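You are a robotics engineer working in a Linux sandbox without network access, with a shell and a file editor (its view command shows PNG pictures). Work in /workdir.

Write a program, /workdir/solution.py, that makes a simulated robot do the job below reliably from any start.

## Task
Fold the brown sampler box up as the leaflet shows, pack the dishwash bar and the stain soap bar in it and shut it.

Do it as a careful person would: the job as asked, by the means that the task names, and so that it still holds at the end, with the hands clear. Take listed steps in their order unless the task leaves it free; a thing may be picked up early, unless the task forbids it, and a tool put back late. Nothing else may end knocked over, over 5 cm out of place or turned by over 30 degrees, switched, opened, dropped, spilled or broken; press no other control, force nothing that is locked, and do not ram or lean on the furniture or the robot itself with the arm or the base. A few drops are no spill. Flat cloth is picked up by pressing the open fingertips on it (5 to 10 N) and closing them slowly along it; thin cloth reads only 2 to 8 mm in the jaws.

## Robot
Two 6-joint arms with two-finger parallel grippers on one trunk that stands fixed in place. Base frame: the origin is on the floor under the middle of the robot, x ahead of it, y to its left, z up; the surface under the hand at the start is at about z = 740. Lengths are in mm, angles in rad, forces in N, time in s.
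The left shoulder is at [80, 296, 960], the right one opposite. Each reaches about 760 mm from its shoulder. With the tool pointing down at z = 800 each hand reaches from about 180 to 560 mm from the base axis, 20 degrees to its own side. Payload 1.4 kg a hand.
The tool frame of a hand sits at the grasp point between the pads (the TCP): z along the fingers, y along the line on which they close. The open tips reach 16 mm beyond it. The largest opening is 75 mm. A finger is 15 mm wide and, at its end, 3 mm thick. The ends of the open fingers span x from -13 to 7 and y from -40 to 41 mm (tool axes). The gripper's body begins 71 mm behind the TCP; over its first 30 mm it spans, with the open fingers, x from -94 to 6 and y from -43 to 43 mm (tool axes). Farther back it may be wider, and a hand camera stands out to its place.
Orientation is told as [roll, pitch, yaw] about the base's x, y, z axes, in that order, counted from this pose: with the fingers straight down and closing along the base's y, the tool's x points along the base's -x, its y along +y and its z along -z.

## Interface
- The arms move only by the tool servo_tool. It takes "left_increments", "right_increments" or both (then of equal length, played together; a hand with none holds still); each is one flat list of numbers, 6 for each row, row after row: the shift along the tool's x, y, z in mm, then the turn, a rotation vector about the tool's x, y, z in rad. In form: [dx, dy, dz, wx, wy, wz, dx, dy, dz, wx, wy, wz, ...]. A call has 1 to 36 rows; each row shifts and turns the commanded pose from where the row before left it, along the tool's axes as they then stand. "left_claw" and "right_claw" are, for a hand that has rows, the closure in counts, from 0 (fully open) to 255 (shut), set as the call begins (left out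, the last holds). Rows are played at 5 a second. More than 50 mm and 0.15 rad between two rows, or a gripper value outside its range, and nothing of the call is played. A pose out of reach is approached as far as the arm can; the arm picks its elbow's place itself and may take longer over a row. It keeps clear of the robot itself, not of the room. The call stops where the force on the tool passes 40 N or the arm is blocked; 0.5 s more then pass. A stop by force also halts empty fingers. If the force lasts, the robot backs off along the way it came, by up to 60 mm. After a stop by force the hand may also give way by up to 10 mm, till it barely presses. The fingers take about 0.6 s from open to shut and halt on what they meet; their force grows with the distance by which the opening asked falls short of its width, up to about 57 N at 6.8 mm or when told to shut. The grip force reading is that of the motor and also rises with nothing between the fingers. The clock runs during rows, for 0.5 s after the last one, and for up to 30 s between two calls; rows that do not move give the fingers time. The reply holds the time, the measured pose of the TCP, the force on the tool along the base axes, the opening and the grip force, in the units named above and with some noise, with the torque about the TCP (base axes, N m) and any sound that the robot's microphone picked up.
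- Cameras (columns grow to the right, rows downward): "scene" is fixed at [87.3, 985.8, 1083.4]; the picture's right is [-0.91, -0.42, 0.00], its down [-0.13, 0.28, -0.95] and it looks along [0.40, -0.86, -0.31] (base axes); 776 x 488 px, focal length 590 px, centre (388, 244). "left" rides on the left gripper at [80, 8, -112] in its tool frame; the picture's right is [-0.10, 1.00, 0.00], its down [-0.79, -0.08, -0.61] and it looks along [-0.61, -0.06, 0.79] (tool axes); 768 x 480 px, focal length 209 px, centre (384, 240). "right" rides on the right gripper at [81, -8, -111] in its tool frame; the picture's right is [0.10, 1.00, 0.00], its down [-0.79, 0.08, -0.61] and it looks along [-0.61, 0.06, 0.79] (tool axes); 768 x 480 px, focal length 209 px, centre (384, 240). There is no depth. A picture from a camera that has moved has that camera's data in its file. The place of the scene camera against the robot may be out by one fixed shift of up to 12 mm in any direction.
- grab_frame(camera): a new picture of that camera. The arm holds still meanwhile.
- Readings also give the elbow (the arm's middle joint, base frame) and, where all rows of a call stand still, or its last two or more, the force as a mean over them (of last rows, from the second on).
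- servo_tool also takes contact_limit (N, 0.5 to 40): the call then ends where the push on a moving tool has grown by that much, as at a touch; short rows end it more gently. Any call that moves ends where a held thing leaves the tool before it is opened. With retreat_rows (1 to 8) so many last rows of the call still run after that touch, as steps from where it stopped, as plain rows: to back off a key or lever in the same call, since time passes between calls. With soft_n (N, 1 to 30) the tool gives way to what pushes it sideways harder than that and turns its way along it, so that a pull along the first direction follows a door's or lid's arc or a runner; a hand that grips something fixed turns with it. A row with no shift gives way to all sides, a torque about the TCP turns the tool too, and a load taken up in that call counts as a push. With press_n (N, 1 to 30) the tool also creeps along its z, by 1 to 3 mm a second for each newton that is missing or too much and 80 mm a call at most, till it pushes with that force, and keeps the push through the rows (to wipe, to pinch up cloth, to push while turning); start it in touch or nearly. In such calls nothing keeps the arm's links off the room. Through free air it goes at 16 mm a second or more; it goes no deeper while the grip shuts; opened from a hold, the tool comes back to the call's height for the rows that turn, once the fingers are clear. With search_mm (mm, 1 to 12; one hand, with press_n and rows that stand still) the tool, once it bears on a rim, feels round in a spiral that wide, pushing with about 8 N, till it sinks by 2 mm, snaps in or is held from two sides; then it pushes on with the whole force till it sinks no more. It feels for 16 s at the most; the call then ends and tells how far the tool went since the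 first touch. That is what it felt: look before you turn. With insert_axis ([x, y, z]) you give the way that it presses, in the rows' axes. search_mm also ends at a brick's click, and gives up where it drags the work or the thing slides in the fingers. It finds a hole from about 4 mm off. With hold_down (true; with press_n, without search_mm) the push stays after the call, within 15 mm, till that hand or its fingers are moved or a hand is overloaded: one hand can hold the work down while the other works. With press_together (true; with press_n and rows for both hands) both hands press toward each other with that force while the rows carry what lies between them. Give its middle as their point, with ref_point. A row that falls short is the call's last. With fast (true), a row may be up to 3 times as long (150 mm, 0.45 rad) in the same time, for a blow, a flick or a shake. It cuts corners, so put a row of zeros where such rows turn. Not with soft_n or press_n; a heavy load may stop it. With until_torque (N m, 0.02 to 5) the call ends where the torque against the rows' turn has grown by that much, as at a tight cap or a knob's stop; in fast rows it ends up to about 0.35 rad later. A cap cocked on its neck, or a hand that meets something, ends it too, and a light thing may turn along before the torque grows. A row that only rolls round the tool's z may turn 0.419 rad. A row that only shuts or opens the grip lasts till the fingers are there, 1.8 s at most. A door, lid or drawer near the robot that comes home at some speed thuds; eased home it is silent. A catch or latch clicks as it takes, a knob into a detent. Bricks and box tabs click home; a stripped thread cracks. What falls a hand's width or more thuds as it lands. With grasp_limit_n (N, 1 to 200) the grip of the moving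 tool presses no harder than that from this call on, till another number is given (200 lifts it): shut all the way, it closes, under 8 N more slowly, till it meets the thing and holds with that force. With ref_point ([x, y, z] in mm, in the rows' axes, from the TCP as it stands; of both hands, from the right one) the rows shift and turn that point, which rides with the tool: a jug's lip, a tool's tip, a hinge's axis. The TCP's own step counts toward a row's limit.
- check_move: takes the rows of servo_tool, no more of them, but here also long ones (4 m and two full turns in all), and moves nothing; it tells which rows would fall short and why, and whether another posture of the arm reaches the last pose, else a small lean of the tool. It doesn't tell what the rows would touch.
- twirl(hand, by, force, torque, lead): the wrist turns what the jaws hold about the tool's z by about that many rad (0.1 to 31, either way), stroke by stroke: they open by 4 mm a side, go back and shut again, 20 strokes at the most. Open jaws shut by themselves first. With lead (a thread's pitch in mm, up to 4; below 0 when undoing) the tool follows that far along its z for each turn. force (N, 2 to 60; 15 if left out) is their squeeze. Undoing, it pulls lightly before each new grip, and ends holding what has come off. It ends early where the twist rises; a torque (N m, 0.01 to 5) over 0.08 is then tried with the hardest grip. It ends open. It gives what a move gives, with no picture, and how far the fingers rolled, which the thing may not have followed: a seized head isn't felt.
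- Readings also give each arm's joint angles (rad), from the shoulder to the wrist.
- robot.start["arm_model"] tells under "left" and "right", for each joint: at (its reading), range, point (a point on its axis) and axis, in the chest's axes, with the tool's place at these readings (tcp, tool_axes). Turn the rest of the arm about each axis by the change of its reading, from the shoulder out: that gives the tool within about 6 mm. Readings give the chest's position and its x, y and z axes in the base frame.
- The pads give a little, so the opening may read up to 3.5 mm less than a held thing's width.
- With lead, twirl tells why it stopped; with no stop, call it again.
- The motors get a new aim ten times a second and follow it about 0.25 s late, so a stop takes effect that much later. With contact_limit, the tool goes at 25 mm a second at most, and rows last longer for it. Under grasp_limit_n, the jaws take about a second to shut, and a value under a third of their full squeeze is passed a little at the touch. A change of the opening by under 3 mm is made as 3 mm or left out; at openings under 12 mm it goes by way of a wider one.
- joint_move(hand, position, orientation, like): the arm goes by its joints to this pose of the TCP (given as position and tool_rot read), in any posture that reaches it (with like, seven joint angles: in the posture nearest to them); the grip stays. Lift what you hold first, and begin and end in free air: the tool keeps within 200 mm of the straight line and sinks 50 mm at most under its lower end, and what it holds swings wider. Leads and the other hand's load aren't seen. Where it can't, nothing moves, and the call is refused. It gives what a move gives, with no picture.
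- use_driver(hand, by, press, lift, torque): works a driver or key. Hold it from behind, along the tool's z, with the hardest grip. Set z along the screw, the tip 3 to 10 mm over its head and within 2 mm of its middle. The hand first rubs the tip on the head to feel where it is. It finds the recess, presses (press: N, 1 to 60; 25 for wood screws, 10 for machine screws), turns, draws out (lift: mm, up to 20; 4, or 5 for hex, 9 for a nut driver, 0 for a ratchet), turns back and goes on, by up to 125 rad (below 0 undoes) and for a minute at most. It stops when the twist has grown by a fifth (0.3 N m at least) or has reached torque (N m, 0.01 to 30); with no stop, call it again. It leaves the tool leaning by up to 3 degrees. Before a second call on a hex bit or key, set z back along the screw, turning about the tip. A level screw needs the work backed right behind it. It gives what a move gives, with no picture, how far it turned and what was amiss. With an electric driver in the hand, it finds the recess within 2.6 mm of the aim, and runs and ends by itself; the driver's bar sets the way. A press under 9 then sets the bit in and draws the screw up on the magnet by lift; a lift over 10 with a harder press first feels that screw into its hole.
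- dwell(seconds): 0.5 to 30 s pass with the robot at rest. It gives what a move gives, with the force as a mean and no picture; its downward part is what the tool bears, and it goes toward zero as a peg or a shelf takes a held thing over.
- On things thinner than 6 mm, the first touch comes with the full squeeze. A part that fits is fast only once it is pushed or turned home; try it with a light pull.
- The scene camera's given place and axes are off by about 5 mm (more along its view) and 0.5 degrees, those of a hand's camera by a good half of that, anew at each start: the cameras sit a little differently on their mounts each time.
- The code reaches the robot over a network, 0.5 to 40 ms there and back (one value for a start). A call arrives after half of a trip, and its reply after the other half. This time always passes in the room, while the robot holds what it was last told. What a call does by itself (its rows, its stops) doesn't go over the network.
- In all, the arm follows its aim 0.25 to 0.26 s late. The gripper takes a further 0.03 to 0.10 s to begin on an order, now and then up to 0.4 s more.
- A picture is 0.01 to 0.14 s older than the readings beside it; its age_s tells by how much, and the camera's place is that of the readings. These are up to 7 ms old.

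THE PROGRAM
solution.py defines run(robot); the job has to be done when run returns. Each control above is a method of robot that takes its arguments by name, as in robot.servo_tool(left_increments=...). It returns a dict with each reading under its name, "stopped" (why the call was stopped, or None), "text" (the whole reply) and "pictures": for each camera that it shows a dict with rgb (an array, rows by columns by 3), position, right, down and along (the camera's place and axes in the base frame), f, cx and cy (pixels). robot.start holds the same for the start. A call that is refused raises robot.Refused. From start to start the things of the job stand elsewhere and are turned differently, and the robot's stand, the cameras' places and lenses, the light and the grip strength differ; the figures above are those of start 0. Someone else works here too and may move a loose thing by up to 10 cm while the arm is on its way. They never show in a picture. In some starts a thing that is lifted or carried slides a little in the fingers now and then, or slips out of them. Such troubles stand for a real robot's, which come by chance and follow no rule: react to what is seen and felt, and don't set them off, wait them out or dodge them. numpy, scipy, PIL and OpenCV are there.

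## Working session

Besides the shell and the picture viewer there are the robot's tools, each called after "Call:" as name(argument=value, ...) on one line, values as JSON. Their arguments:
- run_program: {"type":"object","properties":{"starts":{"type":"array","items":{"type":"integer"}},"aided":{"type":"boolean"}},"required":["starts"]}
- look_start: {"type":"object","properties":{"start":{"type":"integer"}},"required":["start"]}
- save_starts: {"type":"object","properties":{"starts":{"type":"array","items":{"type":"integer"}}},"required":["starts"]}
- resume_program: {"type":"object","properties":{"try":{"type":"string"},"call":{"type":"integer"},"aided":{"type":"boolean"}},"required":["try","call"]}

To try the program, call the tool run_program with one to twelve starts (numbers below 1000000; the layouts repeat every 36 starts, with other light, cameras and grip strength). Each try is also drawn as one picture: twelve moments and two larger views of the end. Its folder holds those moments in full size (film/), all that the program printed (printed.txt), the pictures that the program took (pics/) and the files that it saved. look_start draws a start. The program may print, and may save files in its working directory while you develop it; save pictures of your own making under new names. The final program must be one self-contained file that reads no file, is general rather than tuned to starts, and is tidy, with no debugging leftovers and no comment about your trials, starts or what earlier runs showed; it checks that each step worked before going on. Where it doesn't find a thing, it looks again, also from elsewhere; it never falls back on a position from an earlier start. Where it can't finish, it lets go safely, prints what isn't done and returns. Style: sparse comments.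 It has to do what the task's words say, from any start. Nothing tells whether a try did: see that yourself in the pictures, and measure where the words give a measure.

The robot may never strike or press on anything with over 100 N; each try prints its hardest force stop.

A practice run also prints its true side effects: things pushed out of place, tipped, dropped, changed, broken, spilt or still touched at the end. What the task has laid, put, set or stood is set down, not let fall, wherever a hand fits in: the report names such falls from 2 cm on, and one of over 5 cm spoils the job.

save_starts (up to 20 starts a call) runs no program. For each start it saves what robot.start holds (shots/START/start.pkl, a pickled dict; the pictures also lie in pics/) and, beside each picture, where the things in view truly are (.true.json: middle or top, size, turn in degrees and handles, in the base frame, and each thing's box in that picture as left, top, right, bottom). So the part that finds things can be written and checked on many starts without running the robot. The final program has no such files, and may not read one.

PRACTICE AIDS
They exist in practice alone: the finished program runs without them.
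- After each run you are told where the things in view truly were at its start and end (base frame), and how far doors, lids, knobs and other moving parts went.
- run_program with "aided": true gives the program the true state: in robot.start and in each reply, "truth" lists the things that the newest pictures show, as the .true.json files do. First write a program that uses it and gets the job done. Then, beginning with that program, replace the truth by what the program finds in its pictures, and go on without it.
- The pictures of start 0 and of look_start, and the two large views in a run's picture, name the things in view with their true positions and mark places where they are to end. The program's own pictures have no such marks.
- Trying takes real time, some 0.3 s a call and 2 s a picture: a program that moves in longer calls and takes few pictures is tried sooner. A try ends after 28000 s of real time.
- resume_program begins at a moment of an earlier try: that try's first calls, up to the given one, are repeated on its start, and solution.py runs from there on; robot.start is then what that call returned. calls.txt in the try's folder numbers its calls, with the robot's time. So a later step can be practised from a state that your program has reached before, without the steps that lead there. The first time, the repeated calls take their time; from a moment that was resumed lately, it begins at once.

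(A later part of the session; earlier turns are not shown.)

View /workdir/dev/v.png

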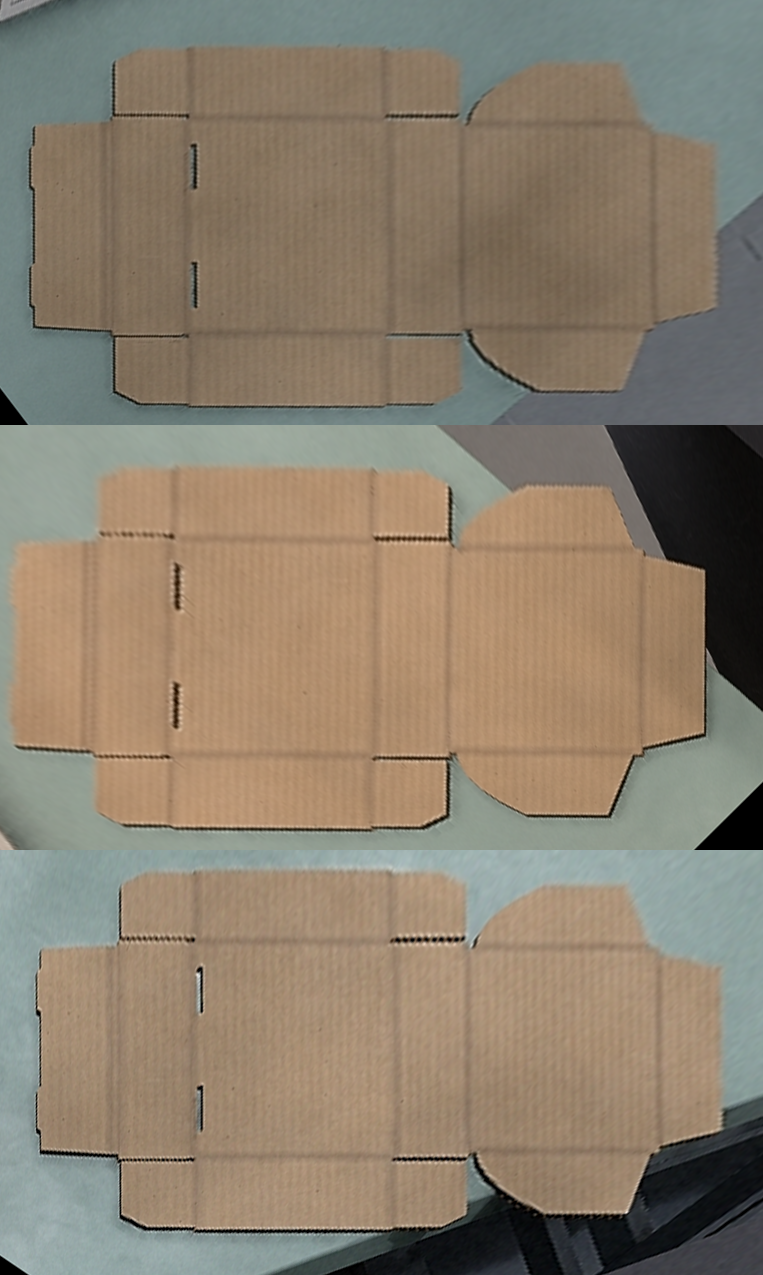

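```bash
cd /workdir; cat > dev/model.py <<'E'
import numpy as np, cv2
from scipy.spatial.transform import Rotation as Rot
HALF=1.5
def mirror(p): return [(-u,v) for u,v in p][::-1]
def flip(p): return [(u,-v) for u,v in p][::-1]
def sym(p): return p+mirror(p)
EAR=[(88,78.2),(144.3,78.2),(144.3,120),(135,137.5),(88,137.5)]
WING=[(82,144),(92,146.5),(104,153),(116,166),(124,181),(130.5,200),(130.5,268),(82,285)]
SIDE=[(86.5,-78.2),(145,-78.2),(145,78.2),(86.5,78.2)]
PANELS={
 'base':(None,None,None,sym([(86.5,-81.5),(86.5,81.5)])),
 'sideR':('base',(86.5,0),(0,-1),SIDE),
 'sideL':('base',(-86.5,0),(0,1),mirror(SIDE)),
 'bearR':('sideR',(0,78.2),(1,0),EAR),
 'bearL':('sideL',(0,78.2),(1,0),mirror(EAR)),
 'fearR':('sideR',(0,-78.2),(-1,0),flip(EAR)),
 'fearL':('sideL',(0,-78.2),(-1,0),flip(mirror(EAR))),
 'front':('base',(0,-81.5),(-1,0),sym([(86.5,-139.7),(86.5,-81.5)])),
 'top':('front',(0,-139.7),(-1,0),sym([(82,-146.4),(82,-139.7)])),
 'inner':('top',(0,-146.4),(-1,0),sym([(30,-203),(32,-206),(63,-206),(65,-203),(81,-203),(82,-146.4)])),
 'back':('base',(0,81.5),(1,0),sym([(86.5,81.5),(86.5,139.5)])),
 'lid':('back',(0,139.5),(1,0),sym([(82,139.5),(82,292.6)])),
 'wingR':('lid',(82,0),(0,-1),WING),
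 'wingL':('lid',(-82,0),(0,1),mirror(WING)),
 'flap':('lid',(0,292.6),(1,0),sym([(77,292.6),(66,341.6)])),
}
NAMES=list(PANELS)
def frames(ang):
    F={}
    for n,(par,piv,ax,_) in PANELS.items():
        if par is None: F[n]=np.eye(4); continue
        T=np.eye(4); T[:3,:3]=Rot.from_rotvec(np.r_[ax,0]*np.radians(ang.get(n,0.))).as_matrix()
        q=np.r_[piv,0]; T[:3,3]=q-T[:3,:3]@q
        F[n]=F[par]@T
    return F
def inside(poly,q):
    poly=np.asarray(poly,float); a=poly; b=np.roll(poly,-1,0)
    x=q[:,0,None]; y=q[:,1,None]
    c=((a[:,1]>y)!=(b[:,1]>y))&(x<(b[:,0]-a[:,0])*(y-a[:,1])/(b[:,1]-a[:,1]+1e-12)+a[:,0])
    return c.sum(1)%2==1
def outline(step=6):
    P=[];N=[]
    for n,(_,_,_,poly) in PANELS.items():
        poly=np.array(poly,float)
        for a,b in zip(poly,np.roll(poly,-1,0)):
            L=np.linalg.norm(b-a); k=max(1,int(L/step)); t=(b-a)/L
            if L<5: continue
            for s in (np.arange(k)+.5)/k: P.append(a+(b-a)*s); N.append([t[1],-t[0]])
    P=np.array(P);N=np.array(N)
    free=np.ones(len(P),bool)
    for n,(_,_,_,poly) in PANELS.items(): free&=~inside(poly,P+3*N)
    return P[free],N[free]
def cardness(rgb):
    f=cv2.GaussianBlur(rgb.astype('f4'),(0,0),.7)
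    return (f[...,0]-f[...,1])/(f.sum(2)+40)
def cam_of(p):
    R=np.array([p['right'],p['down'],p['along']],float).T
    U,_,Vt=np.linalg.svd(R); T=np.eye(4); T[:3,:3]=U@Vt; T[:3,3]=p['position']; return T
def proj(p,Q): return Q[:,:2]/Q[:,2:]*p['f']+[p['cx']-.5,p['cy']-.5]
def samp(im,xy): 
    return cv2.remap(im,xy[...,0].astype('f4'),xy[...,1].astype('f4'),cv2.INTER_LINEAR,borderMode=cv2.BORDER_REPLICATE)
def se3(x):
    T=np.eye(4); T[:3,:3]=Rot.from_rotvec(x[3:]).as_matrix(); T[:3,3]=x[:3]; return T
def app(T,P): return P@T[:3,:3].T+T[:3,3]
def fit_flat(p,T,radii=(30,24,16,10,6,4,3,3)):
    """T: box->camera"""
    P,N=outline(); c=cardness(p['rgb']); H,W=c.shape
    lum=cv2.GaussianBlur(p['rgb'].astype('f4').mean(2),(0,0),.7)
    T0=T.copy(); x=np.zeros(6); sg=np.array([15,15,15,.08,.08,.08])
    for rad in radii:
        T=se3(x)@T0; eye=np.linalg.inv(T)[:3,3]
        z=np.where(((eye[:2]-P)*N).sum(1)>0,-HALF,HALF)
        P3=np.c_[P,z]; Q=app(T,P3); ok=Q[:,2]>30
        a=proj(p,Q); t=proj(p,app(T,P3+np.c_[-N[:,1],N[:,0],0*z]))-a; t/=np.linalg.norm(t,axis=1)[:,None]
        n=np.c_[t[:,1],-t[:,0]]; n*=np.sign(((proj(p,app(T,P3+np.c_[N,0*z]))-a)*n).sum(1))[:,None]
        ok&=(a[:,0]>3)&(a[:,0]<W-4)&(a[:,1]>3)&(a[:,1]<H-4)
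        s=np.arange(-rad-2,rad+2.1,.5)
        xy=a[:,None]+s[None,:,None]*n[:,None]
        v=sum(samp(c,xy+k*t[:,None]) for k in (-2,0,2))/3; l=samp(lum,xy)
        g=v[:,:-4]-v[:,4:]; g[np.minimum(l[:,4:],999)<45]=0; sc=s[2:-2]
        k=np.clip(np.argmax(g*np.exp(-.5*(sc/(1.5*rad))**2),1),1,len(sc)-2); i=np.arange(len(k))
        d=sc[k]+.25*np.clip((g[i,k-1]-g[i,k+1])/(g[i,k-1]-2*g[i,k]+g[i,k+1]-1e-9),-2,2)
        ok&=g[i,k]>.025
        tg=(a+d[:,None]*n)[ok]; no=n[ok]; Pk=P3[ok]
        for it in range(4):
            f=lambda x:((proj(p,app(se3(x)@T0,Pk))-tg)*no).sum(1)
            r=f(x); J=np.array([(f(x+e*1e-3)-r)/1e-3 for e in np.diag(sg)]).T
            w=1/(1+(r/(rad/4))**2)/(rad/3)**2
            x=x-sg*np.linalg.solve(J.T@(J*w[:,None])+np.eye(6),J.T@(w*r)+x/sg)
    return se3(x)@T0,int((abs(r)<1).sum()),float(np.median(abs(r)))
def box_truth(things):
    th={t['name']:t for t in things}; b=th['brown sampler box']; y=np.radians(b['yaw'])
    T=se3(np.r_[b['centre'][:2],741.5,0,0,y]); return T
E
cat > dev/avg.py <<'E'
import sys; sys.path.insert(0,'dev')
from model import *
import json,pickle
acc=[]
V,U=np.meshgrid(np.arange(-220,355,.4),np.arange(-160,160,.4))
np.set_printoptions(precision=1,suppress=True,linewidth=200)
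for s in range(36):
    d=pickle.load(open(f'shots/{s}/start.pkl','rb'))
    th=sum([json.load(open(f'shots/{s}/pics/000_{c}.true.json'))['things'] for c in ('scene','left','right')],[])
    B=box_truth(th); line=f'{s:2d}'
    for c in ('scene','left'):
        p=d['pictures'][c]; C=cam_of(p)
        T,n,m=fit_flat(p,np.linalg.inv(C)@B); Ct=B@np.linalg.inv(T); D=Ct@np.linalg.inv(C)
        e=np.degrees(Rot.from_matrix(D[:3,:3]).as_rotvec())
        if c=='left': dp=app(D,np.array([d['left_position']]))[0]-d['left_position']
        else: dp=Ct[:3,3]-C[:3,3]
        line+=f' | {c} {n} {m:.2f} {dp} {e}'
        if n>130 and c=='scene':
            xy=proj(p,app(T,np.c_[U.ravel(),V.ravel(),np.full(U.size,1.5)])).reshape(U.shape+(2,))
            acc.append(samp(p['rgb'],xy))
    print(line)
A=np.median(np.array(acc),0).astype('u1'); print(len(acc))
A=(A.astype('u2')+A[::-1])//2; A=A.astype('u1')[:420].copy()
A=cv2.resize(A,None,fx=2,fy=2,interpolation=cv2.INTER_CUBIC)
for n,(_,_,_,poly) in PANELS.items():
    for u,v in poly: cv2.circle(A,(int((v+220)/.2+.5),int((u+160)/.2+.5)),2,(255,0,0),-1)
cv2.imwrite('dev/v.png',np.vstack([A[:,:1438],A[:,1438:2876]])[...,::-1])
E
python3 dev/avg.py
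```

```text
 0 | scene 211 0.28 [-11.8 -10.2  -0.7] [-0.7 -0.   0.2] | left 203 0.25 [-3.7 -0.5  3.7] [ 1.2 -4.2  1.8]
 1 | scene 223 0.29 [4.2 2.2 6.5] [ 0.4 -0.3 -0.2] | left 205 0.28 [-2.5  2.1  0.8] [-0.3 -0.3 -2.2]
 2 | scene 216 0.23 [-23.6   4.9  -1.4] [ 0.  -0.2  0.2] | left 216 0.17 [-7.6 -3.1 -3.3] [ 0.1 -1.7  2.9]
 3 | scene 191 0.27 [-4.8  5.4  1.9] [0.5 0.4 0.4] | left 179 0.44 [-6.  -0.8  2.3] [ 1.4 -0.2 -0.3]
 4 | scene 220 0.23 [-3.4 -1.1  1.7] [-0.1 -0.5  0.6] | left 195 0.23 [-3.3  4.3  0.9] [-1.2 -0.5  0.6]
 5 | scene 207 0.29 [-1.4  1.6 -3.2] [-0.1  0.7 -0.4] | left 165 0.33 [ 0.3 10.6 -2.3] [-0.3 -5.7  2.3]
 6 | scene 242 0.25 [-18.5  -5.5   0.1] [ 0.3 -0.2  0.2] | left 180 0.19 [-1.8  4.8 -0. ] [1.7 3.  2.3]
 7 | scene 206 0.27 [-1.7  3.9 -1.6] [-0.   0.  -0.4] | left 200 0.25 [ 0.7  6.8 -2.2] [ 2.3  0.1 -0.1]
 8 | scene 213 0.29 [ 2.1 13.8  4.6] [-0.2 -0.2  0.1] | left 210 0.25 [ 3.5  7.  -3.6] [ 1.3  1.8 -3.3]
 9 | scene 237 0.16 [ 5.9 -7.1  5.4] [ 0.   0.2 -0.5] | left 195 0.41 [ 2.8  2.  -1.4] [-1.1 -2.3  3.1]
10 | scene 217 0.24 [-17.8   8.5  -3.6] [-0.1 -0.5  0.3] | left 185 0.22 [-2.2  3.9  4.1] [0.4 2.3 2.7]
11 | scene 182 0.17 [-12.9   4.1  -2.3] [-0.1 -0.5  0.4] | left 200 0.23 [ 0.6  9.3 -0.9] [2.7 2.5 0.1]
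12 | scene 222 0.24 [  3.3 -11.9  -2.2] [ 0.2 -0.3  0.3] | left 201 0.26 [-3.2  5.8  5.1] [ 1.4  0.8 -4.1]
13 | scene 220 0.24 [-7.4  3.2 -7.5] [ 0.6  0.2 -0.2] | left 208 0.23 [-0.8  1.9  2.6] [ 0.9 -2.9  2.3]
14 | scene 239 0.20 [-16.  -21.    3.9] [-0.3 -0.6 -0.3] | left 205 0.16 [-0.6  4.2 -2.3] [ 0.7  0.7 -2.6]
15 | scene 237 0.20 [-11.6  -5.2  -3.3] [-0.4 -0.4  0.9] | left 175 0.32 [ 7.1 -8.3 -3.9] [-1.  -4.2  1. ]
16 | scene 237 0.16 [-6.1  4.1  1.6] [-0.3 -0.1  0.3] | left 159 0.35 [-0.1  0.7 -5.3] [-0.7 -0.1  0.3]
17 | scene 238 0.21 [-11.7   2.4  -1.9] [-0.  -0.4 -0.4] | left 187 0.17 [ 5.1 13.  -3.3] [4.2 2.  0. ]
18 | scene 143 0.14 [ 0.8 -5.8  4.7] [0.2 0.1 0.1] | left 218 0.23 [-4.4  1.3 -5. ] [ 2.1 -1.2 -4.5]
19 | scene 234 0.22 [-8.1 -2.8  6.2] [ 0.2  0.5 -0.2] | left 191 0.15 [-6.7  3.5  0.9] [ 0.5 -0.9  0.4]
20 | scene 198 0.33 [0.1 8.5 6.5] [-0.   0.3  0.3] | left 158 0.40 [ 5.5 -6.4 -5.9] [-4.1  0.4  1.2]
21 | scene 216 0.24 [2.  3.8 3.3] [ 0.6 -0.2 -0.1] | left 208 0.20 [-6.7  1.5  1.7] [ 0.7 -1.  -4.2]
22 | scene 236 0.20 [-6.9  4.7  5.7] [0.4 0.1 0.4] | left 180 0.35 [ 0.7  1.7 -4.6] [ 2.1 -0.4 -5.9]
23 | scene 232 0.25 [-1.9 16.9 -0.6] [-0.7 -0.2 -0.1] | left 184 0.22 [-4.9  3.   3. ] [ 1.7 -1.6  1.1]
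24 | scene 218 0.23 [ -9.9 -14.5   4.5] [-0.3 -0.4 -0.6] | left 205 0.24 [-4.7 -8.1  0.8] [-2.5 -1.2  2.5]
25 | scene 224 0.20 [-9.   1.6 -1.3] [-0.2  0.4  0.1] | left 185 0.29 [-1.8  0.1  0.5] [-1.1 -2.   1.8]
26 | scene 250 0.16 [ 8.7  7.1 -1.7] [-0.1 -0.6 -0.1] | left 223 0.19 [ 0.4 -0.9 -7.3] [-2.  -1.2 -2. ]
27 | scene 192 0.19 [ 8.2 -8.   5. ] [ 0.2 -0.6  0. ] | left 199 0.21 [-5.8 -7.3 -2.1] [-2.2  1.8  1. ]
28 | scene 221 0.22 [-11.3  -3.3   0.4] [ 0.3  0.2 -0.2] | left 198 0.19 [-2.9  1.7 -2.1] [-0.7 -0.2  4.1]
29 | scene 209 0.31 [ 0.6 10.3 -0.6] [0.1 0.3 0. ] | left 209 0.27 [-4.4 -3.4 -2.6] [-1.5 -3.2  2.5]
30 | scene 198 0.40 [-10.6   2.5   0.4] [-0.4 -0.1  0. ] | left 184 0.26 [ 0.  -3.1 -2.4] [-1.5  0.1 -1.6]
31 | scene 222 0.21 [-10.6   8.3   3.2] [ 0.2 -0.3  0.4] | left 195 0.31 [ 1.7 -5.8 -3.1] [ 0.4 -2.9 -3.4]
32 | scene 203 0.27 [-15.5  -0.9   8.1] [-0.   0.1  0.3] | left 203 0.24 [-9.  -7.6  0.6] [-0.3 -5.1  0.2]
33 | scene 174 0.16 [-11.5  -4.8  -2.3] [ 0.1  0.3 -0.2] | left 205 0.37 [-4.8 -5.7 -0.4] [-0.6 -0.8 -3.9]
34 | scene 233 0.24 [ 2.9 -1.3  2.3] [ 0.1 -0.5 -0.3] | left 198 0.33 [-0.3 -6.4 -0.9] [-1.3 -4.6 -1.6]
35 | scene 236 0.19 [-10.1  -2.1   8.8] [ 0.2 -0.2  0.2] | left 179 0.36 [-0.3 -1.5  1.4] [ 0.2  1.6 -2.9]
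36
```

View /workdir/dev/v.png

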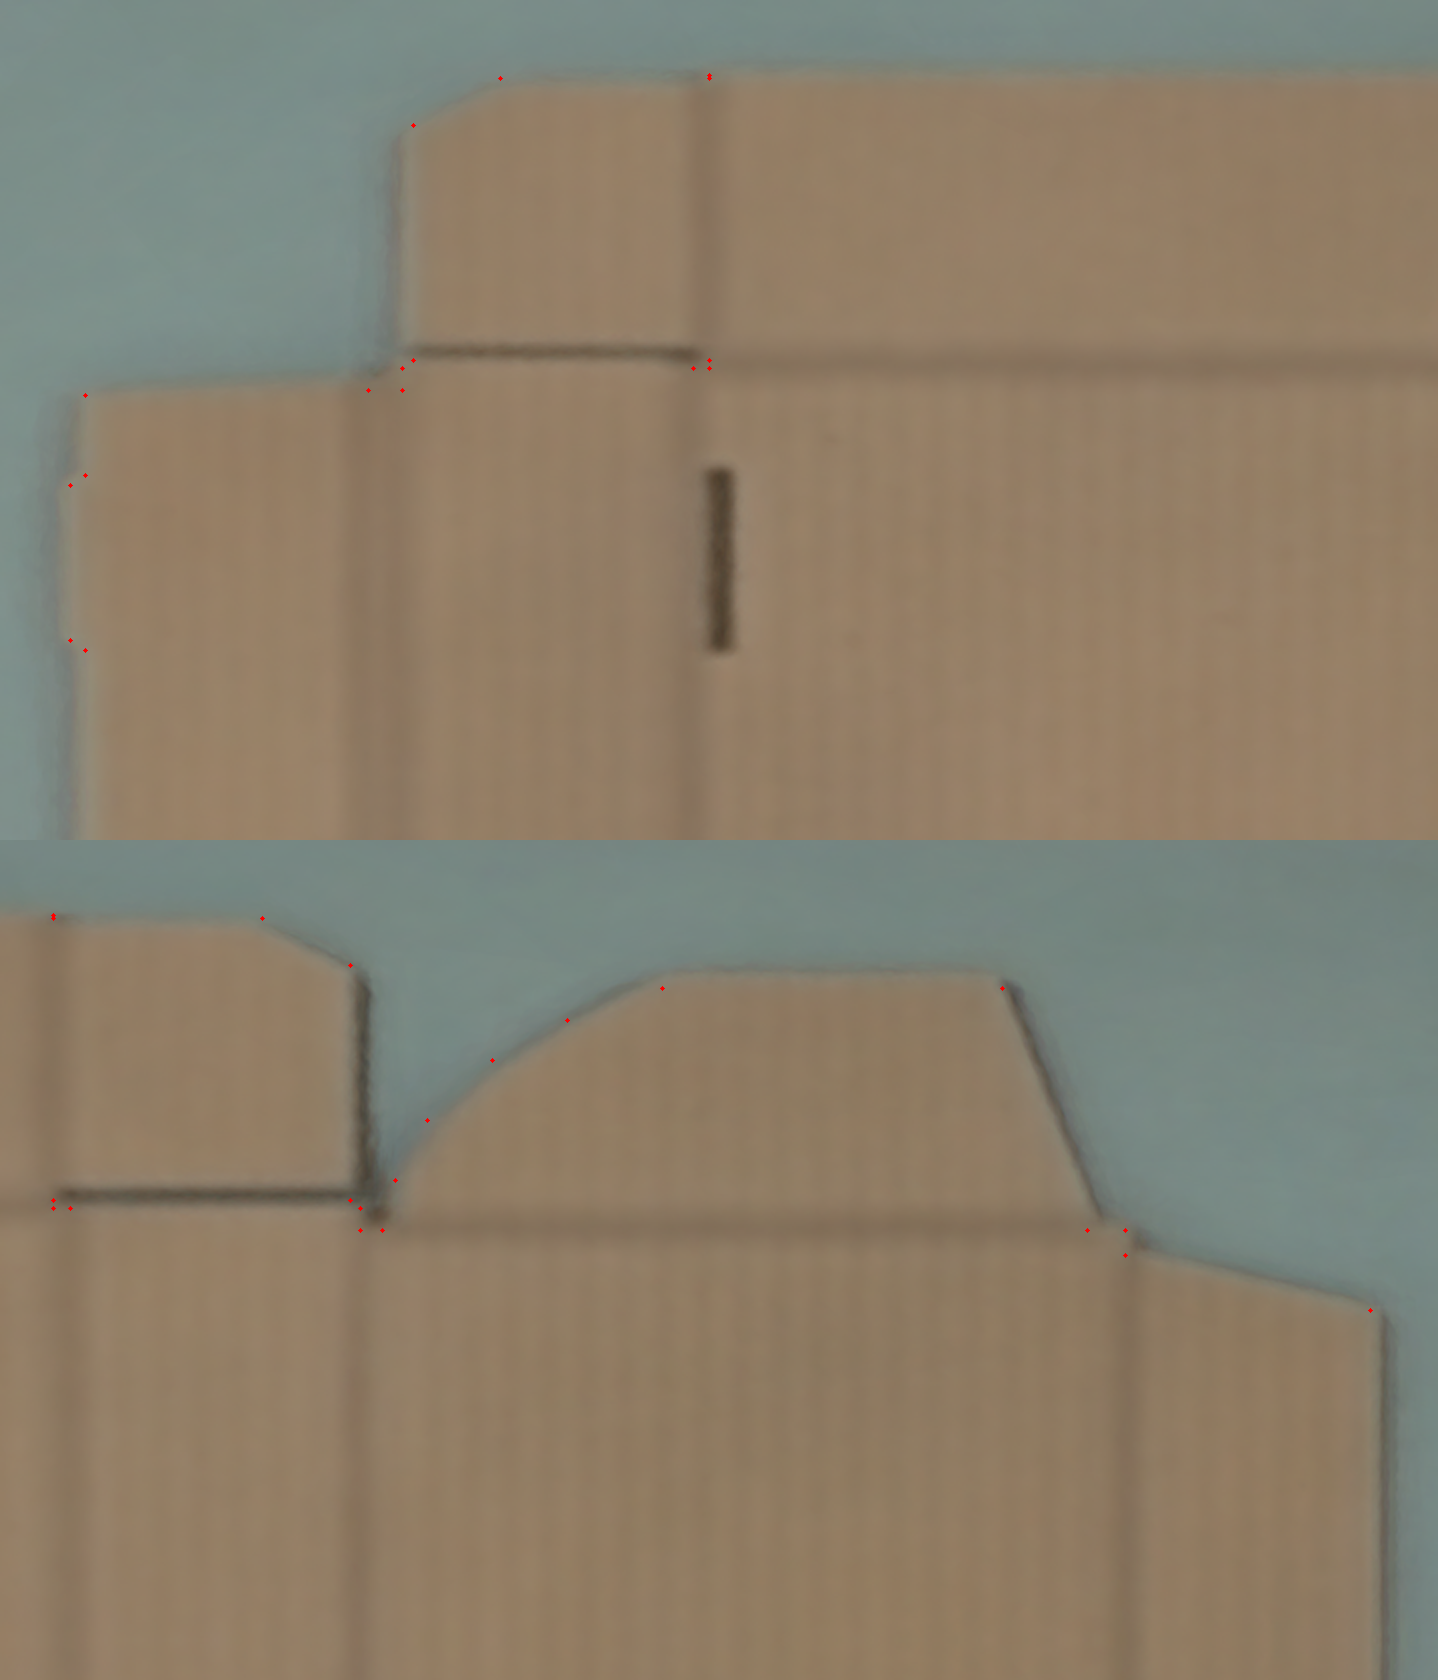

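```bash
cd /workdir; python3 - <<'E'
import re
s=open('dev/model.py').read()
s=re.sub(r"EAR=\[.*","EAR=[(90,78.2),(143.7,78.2),(143.7,118),(134.5,138.5),(90,138.5)]",s,1)
s=re.sub(r"WING=\[.*","WING=[(82,143.5),(86,144),(92,146.2),(103,152.3),(115.5,165.3),(124.5,180),(133.3,202),(133.3,268.5),(82,288)]",s,1)
s=s.replace("sym([(86.5,-139.7),(86.5,-81.5)])","sym([(88,-139.7),(88,-81.5)])").replace("sym([(82,-146.4),(82,-139.7)])","sym([(85,-146.4),(85,-139.7)])")
s=s.replace("sym([(30,-203),(32,-206),(63,-206),(65,-203),(81,-203),(82,-146.4)])","sym([(30,-203.5),(32,-207),(63,-207),(65,-203.5),(82,-203.5),(85,-146.4)])")
s=s.replace("sym([(86.5,81.5),(86.5,139.5)])","sym([(88,81.5),(88,139.5)])").replace("sym([(77,292.6),(66,341.6)])","sym([(79.5,292.6),(66.7,342.8)])")
open('dev/model.py','w').write(s)
E
cat > dev/rob.py <<'E'
import pickle, numpy as np
from model import *
np.set_printoptions(precision=1,suppress=True,linewidth=200)
R0=np.diag([-1.,1.,-1.])
H=('left','right')
def pose(p,R):
    T=np.eye(4); T[:3,:3]=R; T[:3,3]=p; return T
def rpy(r,p,y): return Rot.from_euler('xyz',[r,p,y]).as_matrix()@R0
def read(r,h): return pose(r[h+'_position'],rpy(*r[h+'_tool_rot']))
def rv(R): return Rot.from_matrix(R).as_rotvec()
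def diff(A,B): return np.r_[A[:3,3]-B[:3,3],rv(A[:3,:3]@B[:3,:3].T)]
J6=[0,1,3,4,5,6]
class Chain:
    def __init__(s,start,h):
        m=start['arm_model'][h]; C=pose(start['chest position'],np.array(start['chest axes']).T)
        s.at=np.array(m['at'])[J6]; s.rng=np.array(m['range'])[J6]
        s.pt=app(C,np.array(m['point'])[J6]); s.ax=np.array(m['axis'])[J6]@C[:3,:3].T; s.ax/=np.linalg.norm(s.ax,axis=1)[:,None]
        s.T0=C@pose(m['tcp'],Rot.from_matrix(np.array(m['tool_axes']).T).as_matrix())
        s.K=[np.cross(np.eye(3),a) for a in s.ax]
    def fk(s,q,full=False):
        R=np.eye(3); t=np.zeros(3); P=[];A=[]
        for i in range(6):
            P.append(R@s.pt[i]+t); A.append(R@s.ax[i]); d=q[i]-s.at[i]
            Ri=np.eye(3)+np.sin(d)*s.K[i]+(1-np.cos(d))*s.K[i]@s.K[i]
            t=t+R@(s.pt[i]-Ri@s.pt[i]); R=R@Ri
        T=pose(t,R)@s.T0
        if not full: return T
        P=np.array(P);A=np.array(A)
        return T,np.r_[np.cross(A,T[:3,3]-P).T,A.T],P
    def ik(s,T,q,limit=True,n=40):
        q=np.array(q,float); W=np.array([1,1,1,200,200,200.])
        for _ in range(n):
            F,J,_=s.fk(q,True); e=diff(T,F)*W; J=J*W[:,None]
            if np.linalg.norm(e)<.02: break
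            dq=np.linalg.solve(J.T@J+25*np.eye(6),J.T@e); q=q+dq/max(1,abs(dq).max()/.4)
            if limit: q=np.clip(q,s.rng[:,0],s.rng[:,1])
        return q,np.linalg.norm(e)
def interp(A,B,step,turn=.12,n=0):
    w=rv(A[:3,:3].T@B[:3,:3]); d=B[:3,3]-A[:3,3]
    n=n or int(max(1,np.ceil(np.linalg.norm(d)/step),np.ceil(np.linalg.norm(w)/turn)))
    return [pose(A[:3,3]+d*k/n,A[:3,:3]@Rot.from_rotvec(w*k/n).as_matrix()) for k in range(1,n+1)]
def rows(A,path):
    out=[]
    for B in path:
        out+=list(A[:3,:3].T@(B[:3,3]-A[:3,3]))+list(rv(A[:3,:3].T@B[:3,:3])); A=B
    return [float(x) for x in out]
class Rob:
    def __init__(s,robot):
        s.robot=robot; s.r=robot.start; s.log=[('start',None,robot.start)]
        s.cmd={h:read(s.r,h) for h in H}
    def q(s,h): return np.array(s.r[h+'_joint angles'])[J6]
    def play(s,paths,claws={},**kw):
        n=max(map(len,paths.values())); paths={h:p+[p[-1]]*(n-len(p)) for h,p in paths.items()}
        for k in range(0,n,36):
            a={h+'_increments':rows(s.cmd[h],p[k:k+36]) for h,p in paths.items()}
            a.update({h+'_claw':c for h,c in claws.items()})
            s.r=s.robot.servo_tool(**a,**kw)
            for h,p in paths.items(): s.cmd[h]=p[k:k+36][-1]
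            s.log.append(('move',dict(s.cmd),s.r))
            if s.r['stopped']: print('STOP',s.r['stopped']); break
            if 'short by' in s.r['text']: print('SHORT',[l for l in s.r['text'].split('\n') if 'short by' in l])
        return s.r
    def go(s,h,T,claw=None,step=35,hold=0,**kw):
        p=interp(s.cmd[h],T,step)
        return s.play({h:p+[T]*hold},{} if claw is None else {h:claw},**kw)
    def pic(s,c):
        r=s.robot.grab_frame(camera=c); s.log.append(('pic',c,r)); return r['pictures'][c]
    def save(s): pickle.dump(s.log,open('log.pkl','wb'))
E
cat > solution.py <<'E'
import sys; sys.path.insert(0,'/workdir/dev')
from rob import *
def run(robot):
    R=Rob(robot); st=robot.start; rng=np.random.default_rng(0)
    B=box_truth(st['truth']['things'] if isinstance(st['truth'],dict) else st['truth'])
    for h in H:
        ch=Chain(st,h); home=R.cmd[h].copy(); sgn=1 if h=='left' else -1; k=0
        other=H[1-H.index(h)]
        R.go(other,pose([250,-sgn*480,950],rpy(0,0,-sgn*.6)))
        while k<26:
            T=pose([rng.uniform(300,480),B[1,3]+rng.uniform(-170,130),rng.uniform(830,930)],rpy(rng.uniform(-.6,.6),rng.uniform(-.5,.4),0)@Rot.from_rotvec([0,0,rng.uniform(-1.6,1.6)]).as_matrix())
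            q=R.q(h); ok=True
            for P in interp(R.cmd[h],T,35):
                q,e=ch.ik(P,q); ok&=e<.1 and (np.minimum(q-ch.rng[:,0],ch.rng[:,1]-q)>.08).all()
                if not ok: break
            if not ok: continue
            k+=1
            r=R.go(h,T,hold=2,claw=[0,255][k%2]); d=diff(read(r,h),T)
            print(h,k,d[:3],np.degrees(d[3:]),r[h+'_force'],'dq',np.degrees(R.q(h)-q).round(2),r['time_s'])
            R.pic(h)
        R.go(h,pose([250,sgn*480,950],rpy(0,0,sgn*.6)))
    R.save()
E
```

```text
<stdin>:3: DeprecationWarning: 'count' is passed as positional argument
<stdin>:4: DeprecationWarning: 'count' is passed as positional argument
```

Call:
run_program(starts=[13], aided=true)

```text
start 13: the program ran to its end; ended at 169 s after 108 calls; force stops 0; side effects: none; picture: runs/004_start13/film.png
truly, at the start (base frame, mm): brown sampler box middle [452.0, 91.0, 741.0], turned 4.0 degrees; dishwash bar middle [325.0, -253.0, 749.0], turned 169.0 degrees; brown sampler box inside top [452.0, 93.0, 743.0], turned 4.0 degrees; stain soap bar middle [450.0, -267.0, 749.0], turned 138.0 degrees; brown sampler box left lid wing middle [331.0, 302.0, 741.0], turned to 0.0 degrees (shut 90.0, open 0.0); brown sampler box inner wall middle [466.0, -84.0, 741.0], turned to 0.0 degrees (shut 90.0, open 0.0); brown sampler box left front ear middle [346.0, -25.0, 741.0], turned to -0.0 degrees (shut 90.0, open 0.0); brown sampler box lid flap middle [428.0, 407.0, 741.0], turned to 0.0 degrees (shut 90.0, open 0.0); brown sampler box wall top middle [463.0, -52.0, 741.0], turned to -0.0 degrees (shut 90.0, open 0.0); brown sampler box lid middle [436.0, 307.0, 741.0], turned to 0.0 degrees (shut 90.0, open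 0.0); brown sampler box front wall middle [461.0, -20.0, 741.0], turned to -0.0 degrees (shut 90.0, open 0.0); brown sampler box left back ear middle [329.0, 189.0, 741.0], turned to 0.0 degrees (shut 90.0, open 0.0); brown sampler box left side middle [337.0, 82.0, 741.0], turned to -0.0 degrees (shut 90.0, open 0.0); brown sampler box back wall middle [444.0, 201.0, 741.0], turned to -0.0 degrees (shut 90.0, open 0.0); brown sampler box right lid wing middle [539.0, 318.0, 741.0], turned to 0.0 degrees (shut 90.0, open 0.0); brown sampler box right front ear middle [576.0, -7.0, 741.0], turned to -0.0 degrees (shut 90.0, open 0.0)
truly, at the end (base frame, mm): brown sampler box middle [452.0, 91.0, 741.0], turned 4.0 degrees; dishwash bar middle [325.0, -253.0, 749.0], turned 169.0 degrees; brown sampler box inside top [452.0, 93.0, 743.0], turned 4.0 degrees; stain soap bar middle [450.0, -267.0, 749.0], turned 138.0 degrees; brown sampler box lid flap middle [428.0, 407.0, 741.0], turned to 0.0 degrees (shut 90.0, open 0.0); brown sampler box left lid wing middle [331.0, 302.0, 741.0], turned to 0.0 degrees (shut 90.0, open 0.0); brown sampler box lid middle [436.0, 307.0, 741.0], turned to 0.0 degrees (shut 90.0, open 0.0); brown sampler box left back ear middle [329.0, 189.0, 741.0], turned to 0.0 degrees (shut 90.0, open 0.0); brown sampler box right lid wing middle [539.0, 318.0, 741.0], turned to 0.0 degrees (shut 90.0, open 0.0); brown sampler box back wall middle [444.0, 201.0, 741.0], turned to -0.0 degrees (shut 90.0, open 0.0); trial disinfectant bottle middle [510.0, -805.0, 806.0], turned 40.0 degrees
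truly, parts that move: brown sampler box left lid wing turns from 90 (shut) to 0 (open) degrees: 0 at the start, 0 to 0 on the way, 0 at the end; brown sampler box inner wall turns from 90 (shut) to 0 (open) degrees: 0 at the start, 0 to 0 on the way, 0 at the end; brown sampler box left front ear turns from 90 (shut) to 0 (open) degrees: -0 at the start, -0 to -0 on the way, -0 at the end; brown sampler box lid flap turns from 90 (shut) to 0 (open) degrees: 0 at the start, 0 to 0 on the way, 0 at the end; brown sampler box wall top turns from 90 (shut) to 0 (open) degrees: -0 at the start, -0 to -0 on the way, -0 at the end; brown sampler box lid turns from 90 (shut) to 0 (open) degrees: 0 at the start, 0 to 0 on the way, 0 at the end; brown sampler box front wall turns from 90 (shut) to 0 (open) degrees: -0 at the start, -0 to -0 on the way, -0 at the end; brown sampler box left back ear turns from 90 (shut) to 0 (open) degrees: 0 at the start, 0 to 0 on the way, 0 at the end

right 2 [0.2 0.8 3. ] [ 0.8 -0.3  0.4] [1.6, 1.5, 1.9] dq [-0.1 -0.5  0.5 -0.6 -0.6 -0.3] 95.7
right 3 [-0.1 -2.7 -3.4] [-1.   0.1  0.1] [6.3, 4.3, -1.6] dq [-0.1  0.3 -0.4  0.9  0.7 -0.5] 97.6
right 4 [-0.3  3.3  1.7] [ 1.  -0.1 -0.2] [-11.1, -6.8, 1.0] dq [ 0.1 -0.6  1.1 -1.2 -0.7  0.5] 99.1
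right 5 [-2.8  0.  -1.8] [-0.1  1.1 -0.5] [3.0, 1.3, -1.4] dq [ 0.   0.5 -0.7  0.9 -0.4  0.7] 102.9
right 6 [0.6 2.5 2.4] [ 0.6 -0.1  0.5] [-7.7, -7.8, -0.7] dq [-0.   0.  -0.2 -0.2 -0.6 -0.5] 106.1
right 7 [ 2.9  0.4 -0.7] [ 0.2 -0.2 -0.9] [5.8, 5.0, -0.8] dq [-0.1  0.1  0.1 -0.7  0.3  0.5] 109.7
right 8 [0.5 3.6 0.8] [0.6 0.  0.6] [2.3, 2.9, 1.6] dq [ 0.1  0.5 -0.8 -0.1 -0.5 -0.3] 111.5
right 9 [-2.3 -1.9 -1.5] [-0.9  0.3 -0.1] [5.2, 1.6, -1.7] dq [ 0.1 -0.4  0.1  0.9  0.7 -0.2] 115.3
right 10 [-1.8  1.5  2.3] [ 0.9  0.3 -0.4] [-5.8, -12.1, -2.8] dq [ 0.1 -0.6  0.4 -0.4 -0.6  0.5] 120.4
right 11 [ 0.8 -1.8 -1.9] [-0.4 -0.5  0.1] [2.9, 2.9, -0.1] dq [-0.  -0.2  0.9 -0.8  0.6 -0.3] 122.5
right 12 [-0.6 -0.6 -0.9] [-0.9  0.4 -0.4] [6.3, 3.7, -0.7] dq [ 0.2  0.5 -0.6  0.8  0.6  0.5] 124.4
right 13 [0.6 1.4 1.5] [ 0.8 -0.1  0.3] [-1.1, -1.7, -0.2] dq [-0.2 -0.4  0.2 -0.7 -0.7 -0.4] 127.9
right 14 [3.1 1.3 1.5] [ 0.2 -0.4 -0.7] [-7.7, -9.1, -0.5] dq [-0.1  0.1 -0.6 -0.2  0.4  0.5] 131.1
right 15 [-3.5 -0.1 -2.6] [-0.6  1.3 -0.2] [2.6, 3.2, -2.4] dq [ 0.1  0.7 -1.   1.5 -0.4  0.5] 133.8
right 16 [-0.6  1.6  0.5] [0.5 0.  0.6] [0.9, 0.7, 1.4] dq [ 0.1 -0.7  0.9 -0.8 -0.3 -0.5] 136.3
right 17 [ 0.2 -3.2 -2.6] [-0.9  0.2 -0.5] [3.1, 4.9, -0.7] dq [-0.   0.3 -0.1  0.6  0.5  0.3] 138.7
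right 18 [ 1.4 -0.2 -1.1] [-0.  -0.8  0.5] [-4.4, -3.9, -0.9] dq [ 0.1 -0.1  0.3 -0.6  0.6 -0.6] 142.2
right 19 [-1.   1.5  2.7] [0.6 0.3 0.6] [-5.7, -12.0, -3.0] dq [ 0.  -0.4  0.2 -0.3 -0.7 -0.7] 144.4
right 20 [-0.9 -2.9 -2.9] [-0.7  0.6 -0.6] [3.7, 5.5, -2.8] dq [-0.1  0.5 -0.3  0.9  0.4  0.5] 147.7
right 21 [0.1 2.5 1.3] [ 0.7 -0.4  0.7] [-1.0, -0.5, 0.7] dq [ 0.1 -0.5  0.5 -0.9 -0.5 -0.4] 149.7
right 22 [-0.3 -2.8 -1.8] [-0.9  0.2  0.6] [6.9, 3.4, -1.7] dq [ 0.1  0.5 -0.6  1.   0.8 -0.6] 152.5
right 23 [-1.5  0.2  0.7] [ 0.   1.2 -0.3] [6.1, 3.5, -1.5] dq [-0.1  0.5 -0.7  1.  -0.7  0.3] 155.0
right 24 [-0.4  2.1  1.6] [0.5 0.2 0.3] [-5.5, -9.9, -0.4] dq [-0.1 -0.2 -0.1 -0.3 -0.5 -0.4] 158.8
right 25 [-0.1 -2.7 -3. ] [-1.   0.5 -0.6] [2.3, 5.3, -1.0] dq [-0.1  0.4 -0.5  1.2  0.5  0.5] 160.8
right 26 [ 2.1  0.2 -0.7] [-0.2 -0.1 -0.6] [6.1, 6.7, 0.4] dq [-0.   0.4 -0.6  0.1  0.4  0.4] 164.9
```

```bash
cd /workdir; cat > dev/cal1.py <<'E'
import sys; sys.path.insert(0,'dev')
from rob import *
from scipy.optimize import least_squares
L=pickle.load(open(sys.argv[1]+'/log.pkl','rb')); st=L[0][2]
tr=st['truth']; B=box_truth(tr['things'] if isinstance(tr,dict) else tr)
data={h:[] for h in H}; last=None
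for k,a,r in L:
    if k=='move': last=r; cmd=a
    if k=='pic':
        h=a; p=r['pictures'][h]; C=cam_of(p)
        T,n,m=fit_flat(p,np.linalg.inv(C)@B,(40,30,24,16,10,6,4,3,3)); Ct=B@np.linalg.inv(T)
        M=read(last,h); X=np.linalg.inv(M)@C
        q=np.array(last[h+'_joint angles'])[J6]; ch=Chain(st,h); qc,_=ch.ik(cmd[h],q)
        d=diff(Ct@np.linalg.inv(X),M); e=diff(ch.fk(q),M)
        if len(data[h])<8: print(h,n,round(m,2),d[:3],np.degrees(d[3:]),'fk',e[:3],np.degrees(e[3:]).round(2),X[:3,3])
        if n>90 and m<.5: data[h].append((q,qc,M,X,Ct,n))
pickle.dump((st['arm_model'],{k:st[k] for k in ('arm_model','chest position','chest axes')},data),open('dev/cal.pkl','wb'))
print({h:len(v) for h,v in data.items()})
E
python3 dev/cal1.py runs/004_start13
cat > dev/cal2.py <<'E'
import sys; sys.path.insert(0,'dev')
from rob import *
from scipy.optimize import least_squares
_,st,data=pickle.load(open('dev/cal.pkl','rb'))
np.set_printoptions(precision=2)
def grav(ch,q):
    T,J,P=ch.fk(q,True); A=J[3:].T
    pts=[(P[1]+P[2])/2,(P[2]+P[3])/2,P[4],(P[5]+T[:3,3])/2*0+P[5]*.6+T[:3,3]*.4]; ms=[1.4,1.0,.8,.8]; first=[1,2,3,5]
    return np.array([sum(np.cross(p-P[i],[0,0,-9.81e-3*m])@A[i] for p,m,f in zip(pts,ms,first) if f>=i) for i in range(6)])
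for h in H:
    ch=Chain(st,h); D=data[h]; G=[grav(ch,d[0]) for d in D]
    for use in ('o','om','omb','ombg','ombgl','ombgs','ombgls'):
        def res(x,raw=False):
            out=[]
            for (q,qc,M,X,Ct,n),g in zip(D,G):
                dq=x[:6]*.03
                if 'g' in use: dq=dq+x[18:24]*.005*g
                if 'l' in use: dq=dq+x[24:30]*.005*np.tanh((qc-q)/.003)
                if 's' in use: dq=dq+x[30:36]*.02*(q-ch.at)
                T=ch.fk(q+dq)@np.linalg.inv(ch.fk(q))@M
                if 'b' in use: c=ch.pt[0]; T=pose(c,np.eye(3))@se3(x[12:18]*[4,4,4,.01,.01,.01])@pose(-c,np.eye(3))@T
                Xm=X@se3(x[6:12]*[3,3,3,.006,.006,.006]) if 'm' in use else X
                d=diff(Ct@np.linalg.inv(Xm),T); out.append(np.r_[d[:3],np.degrees(d[3:])*3])
            return np.array(out) if raw else np.r_[np.ravel(out),x*.5]
        s=least_squares(res,np.zeros(36),loss='soft_l1'); r=res(s.x,True)
        print(h,use,'rms',np.sqrt((r**2).mean(0))/[1,1,1,3,3,3],'off',np.degrees(s.x[:6]*.03))
    print('mount',s.x[6:12]*[3,3,3,.34,.34,.34],'base',s.x[12:18]*[4,4,4,.57,.57,.57],'\ng',s.x[18:24]*.29,'l',s.x[24:30]*.29,'s',s.x[30:36]*.02)
E
python3 dev/cal2.py
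```

```text
left 91 0.19 [-8.5  0.2  5.4] [-0.6 -0.7  1.5] fk [-0.4 -0.   0.3] [ 0.  -0.1  0. ] [  80.5    8.2 -111.8]
left 120 0.19 [-6.8 -3.2  4.8] [-0.8 -1.1  1.5] fk [-0.4  0.   0. ] [ 0. -0.  0.] [  79.9    8.2 -111.7]
left 188 0.31 [-0.3 -8.6  2.1] [-1.7 -3.4  2.3] fk [-0.2 -0.2 -0.5] [0.  0.1 0. ] [  79.5    7.8 -111.1]
left 186 0.3 [ 0.4 -2.2  4.4] [-0.1 -2.7  2.5] fk [0.1 0.3 0.2] [-0.  -0.1  0.1] [  79.3    7.9 -111.6]
left 134 0.21 [4.8 0.7 3.8] [ 1.1 -2.1  1.9] fk [-0.6  0.2 -0.2] [0.  0.1 0. ] [  79.5    7.4 -111.6]
left 132 0.24 [-10.2  -8.4   3.4] [-2.6 -1.9  1.9] fk [ 0.  -0.1 -0.4] [ 0.1 -0.   0.1] [  79.7    8.4 -111.1]
left 136 0.21 [-5.2  2.6  5.6] [ 0.2 -1.3  2. ] fk [ 0.1 -0.2  0.2] [ 0.   0.1 -0. ] [  80.     8.3 -111.6]
left 144 0.22 [-5.5 -1.2  6.2] [-0.3 -2.3  2.4] fk [-0.5  0.4 -0.2] [0.1 0.1 0.1] [  80.5    8.2 -111.6]
right 164 0.21 [ 2.2 -2.1 -6. ] [-0.9  0.8 -0. ] fk [ 0.2 -0.1  0.2] [-0.1 -0.   0. ] [  81.    -7.7 -112. ]
right 133 0.24 [ 4.3 -2.2 -7.2] [-1.4  1.4  0.1] fk [-0.2  0.2 -0.1] [-0.1  0.1  0.1] [  80.8   -7.5 -112.4]
right 135 0.25 [ 5.4 -5.2 -9.3] [-1.2  0.7 -0.2] fk [-0.2  0.1  0.2] [ 0.  -0.1  0.1] [  81.   -8. -112.]
right 105 0.23 [ 2.1 -4.4 -9.5] [-1.3  1.3  0.1] fk [ 0.5 -0.2  0.2] [-0.   0.  -0.1] [  81.2   -7.4 -112.9]
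right 194 0.3 [-0.2 -6.5 -7.1] [-1.5  1.9  0.3] fk [0.5 0.5 0.6] [ 0.  -0.1 -0. ] [  79.9   -7.1 -112.2]
right 126 0.21 [ 4.8 -5.6 -8.9] [-1.7  1.2  0.3] fk [-0.6 -0.3 -0.9] [-0.2  0.1  0.1] [  80.2   -7.5 -112.3]
right 206 0.28 [-1.8 -4.3 -8.1] [-2.2  1.2  0.4] fk [-0.4  0.5  0.5] [ 0.1 -0.1  0.2] [  79.9   -7.4 -112.2]
right 182 0.23 [  2.4  -5.5 -10.8] [-2.4  1.1  1. ] fk [-0.5  0.3 -0.4] [-0.1  0.  -0. ] [  79.7   -7.1 -112.5]
{'left': 25, 'right': 26}
left o rms [3.88 4.34 3.46 0.35 0.59 0.3 ] off [ 0.93 -2.68  3.   -2.94  0.28  3.18]
left om rms [2.67 2.22 2.7  0.3  0.51 0.26] off [ 0.83 -1.69  4.09 -4.91  0.48  2.98]
left omb rms [1.74 1.49 2.23 0.28 0.44 0.22] off [ 0.64 -0.75  0.67 -2.88  0.1   2.86]
left ombg rms [1.73 1.48 2.24 0.28 0.44 0.23] off [ 0.63 -0.64  0.88 -2.96  0.11  2.85]
left ombgl rms [1.61 1.45 2.22 0.29 0.45 0.22] off [ 0.62 -0.81  0.71 -2.84  0.1   2.84]
left ombgs rms [1.66 1.45 1.9  0.25 0.41 0.22] off [ 0.56 -2.86  1.65 -2.42  0.11  2.84]
left ombgls rms [1.55 1.41 1.87 0.27 0.43 0.23] off [ 0.59 -2.93  1.36 -2.32  0.11  2.84]
mount [-1.11  4.31 -4.65 -0.04 -0.25 -0.33] base [-9.4   5.08 -4.38  0.45 -0.11 -0.06] 
g [ 0.    0.33 -0.24  0.29 -0.03  0.07] l [ 0.04 -0.1  -0.16 -0.08 -0.01  0.01] s [ 0.   -0.04  0.   -0.   -0.   -0.  ]
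right o rms [2.73 1.88 1.47 0.27 0.39 0.3 ] off [-0.48  1.67 -1.26  1.7   0.03 -0.84]
right om rms [1.39 1.26 1.27 0.22 0.22 0.26] off [-0.69  1.27 -1.03  1.91  0.38 -0.95]
right omb rms [0.99 0.95 1.   0.16 0.22 0.22] off [-0.46  0.78  0.31  1.35 -0.18 -0.68]
right ombg rms [0.99 0.94 0.93 0.13 0.17 0.21] off [-0.45  0.83  0.66  1.16 -0.22 -0.69]
right ombgl rms [0.97 0.96 0.78 0.14 0.17 0.21] off [-0.5   0.58  0.8   1.35 -0.25 -0.75]
right ombgs rms [0.95 0.98 0.92 0.13 0.16 0.19] off [-0.5   1.43  0.04  1.19 -0.22 -0.72]
right ombgls rms [0.93 0.96 0.71 0.14 0.17 0.18] off [-0.58  1.81  0.29  1.06 -0.26 -0.78]
mount [ 1.87 -3.11  2.84  0.09  0.47  0.23] base [ 4.79  1.83  2.6  -0.01 -0.94 -0.06] 
g [-0.   -0.11  0.04  0.48  0.12  0.04] l [-0.03 -0.11 -0.06 -0.08 -0.04 -0.01] s [ 0.    0.02 -0.    0.   -0.01  0.  ]
```

```bash
cd /workdir; cat > dev/grip.py <<'E'
import sys; sys.path.insert(0,'dev')
from rob import *
out=[]
for s,h in ((9,'right'),(5,'left'),(7,'right'),(3,'left')):
    d=pickle.load(open(f'shots/{s}/start.pkl','rb')); p=d['pictures']['scene']; M=read(d,h); T=np.linalg.inv(cam_of(p))@M
    print(s,np.linalg.inv(T)[:3,3])
    Z,X=np.meshgrid(np.arange(-230,40,.4),np.arange(-130,130,.4),indexing='ij')
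    xy=proj(p,app(T,np.c_[X.ravel(),0*X.ravel(),Z.ravel()])).reshape(X.shape+(2,))
    im=(255*(samp(p['rgb'],xy)/255.)**.55).astype('u1')
    for x in range(-120,130,20):
        for z in range(-220,40,20): cv2.circle(im,(int((x+130)/.4),int((z+230)/.4)),4 if x==z==0 else 1,(255,0,0),-1)
    out.append(im)
cv2.imwrite('dev/v.png',np.vstack([np.hstack(out[:2]),np.hstack(out[2:])])[...,::-1])
E
python3 dev/grip.py
```

```text
9 [-134.2 -455.4  -82.6]
5 [-234.4  495.5 -201.4]
7 [ 346.1 -377.9 -171.1]
3 [220.5 537.7 -89.9]
```

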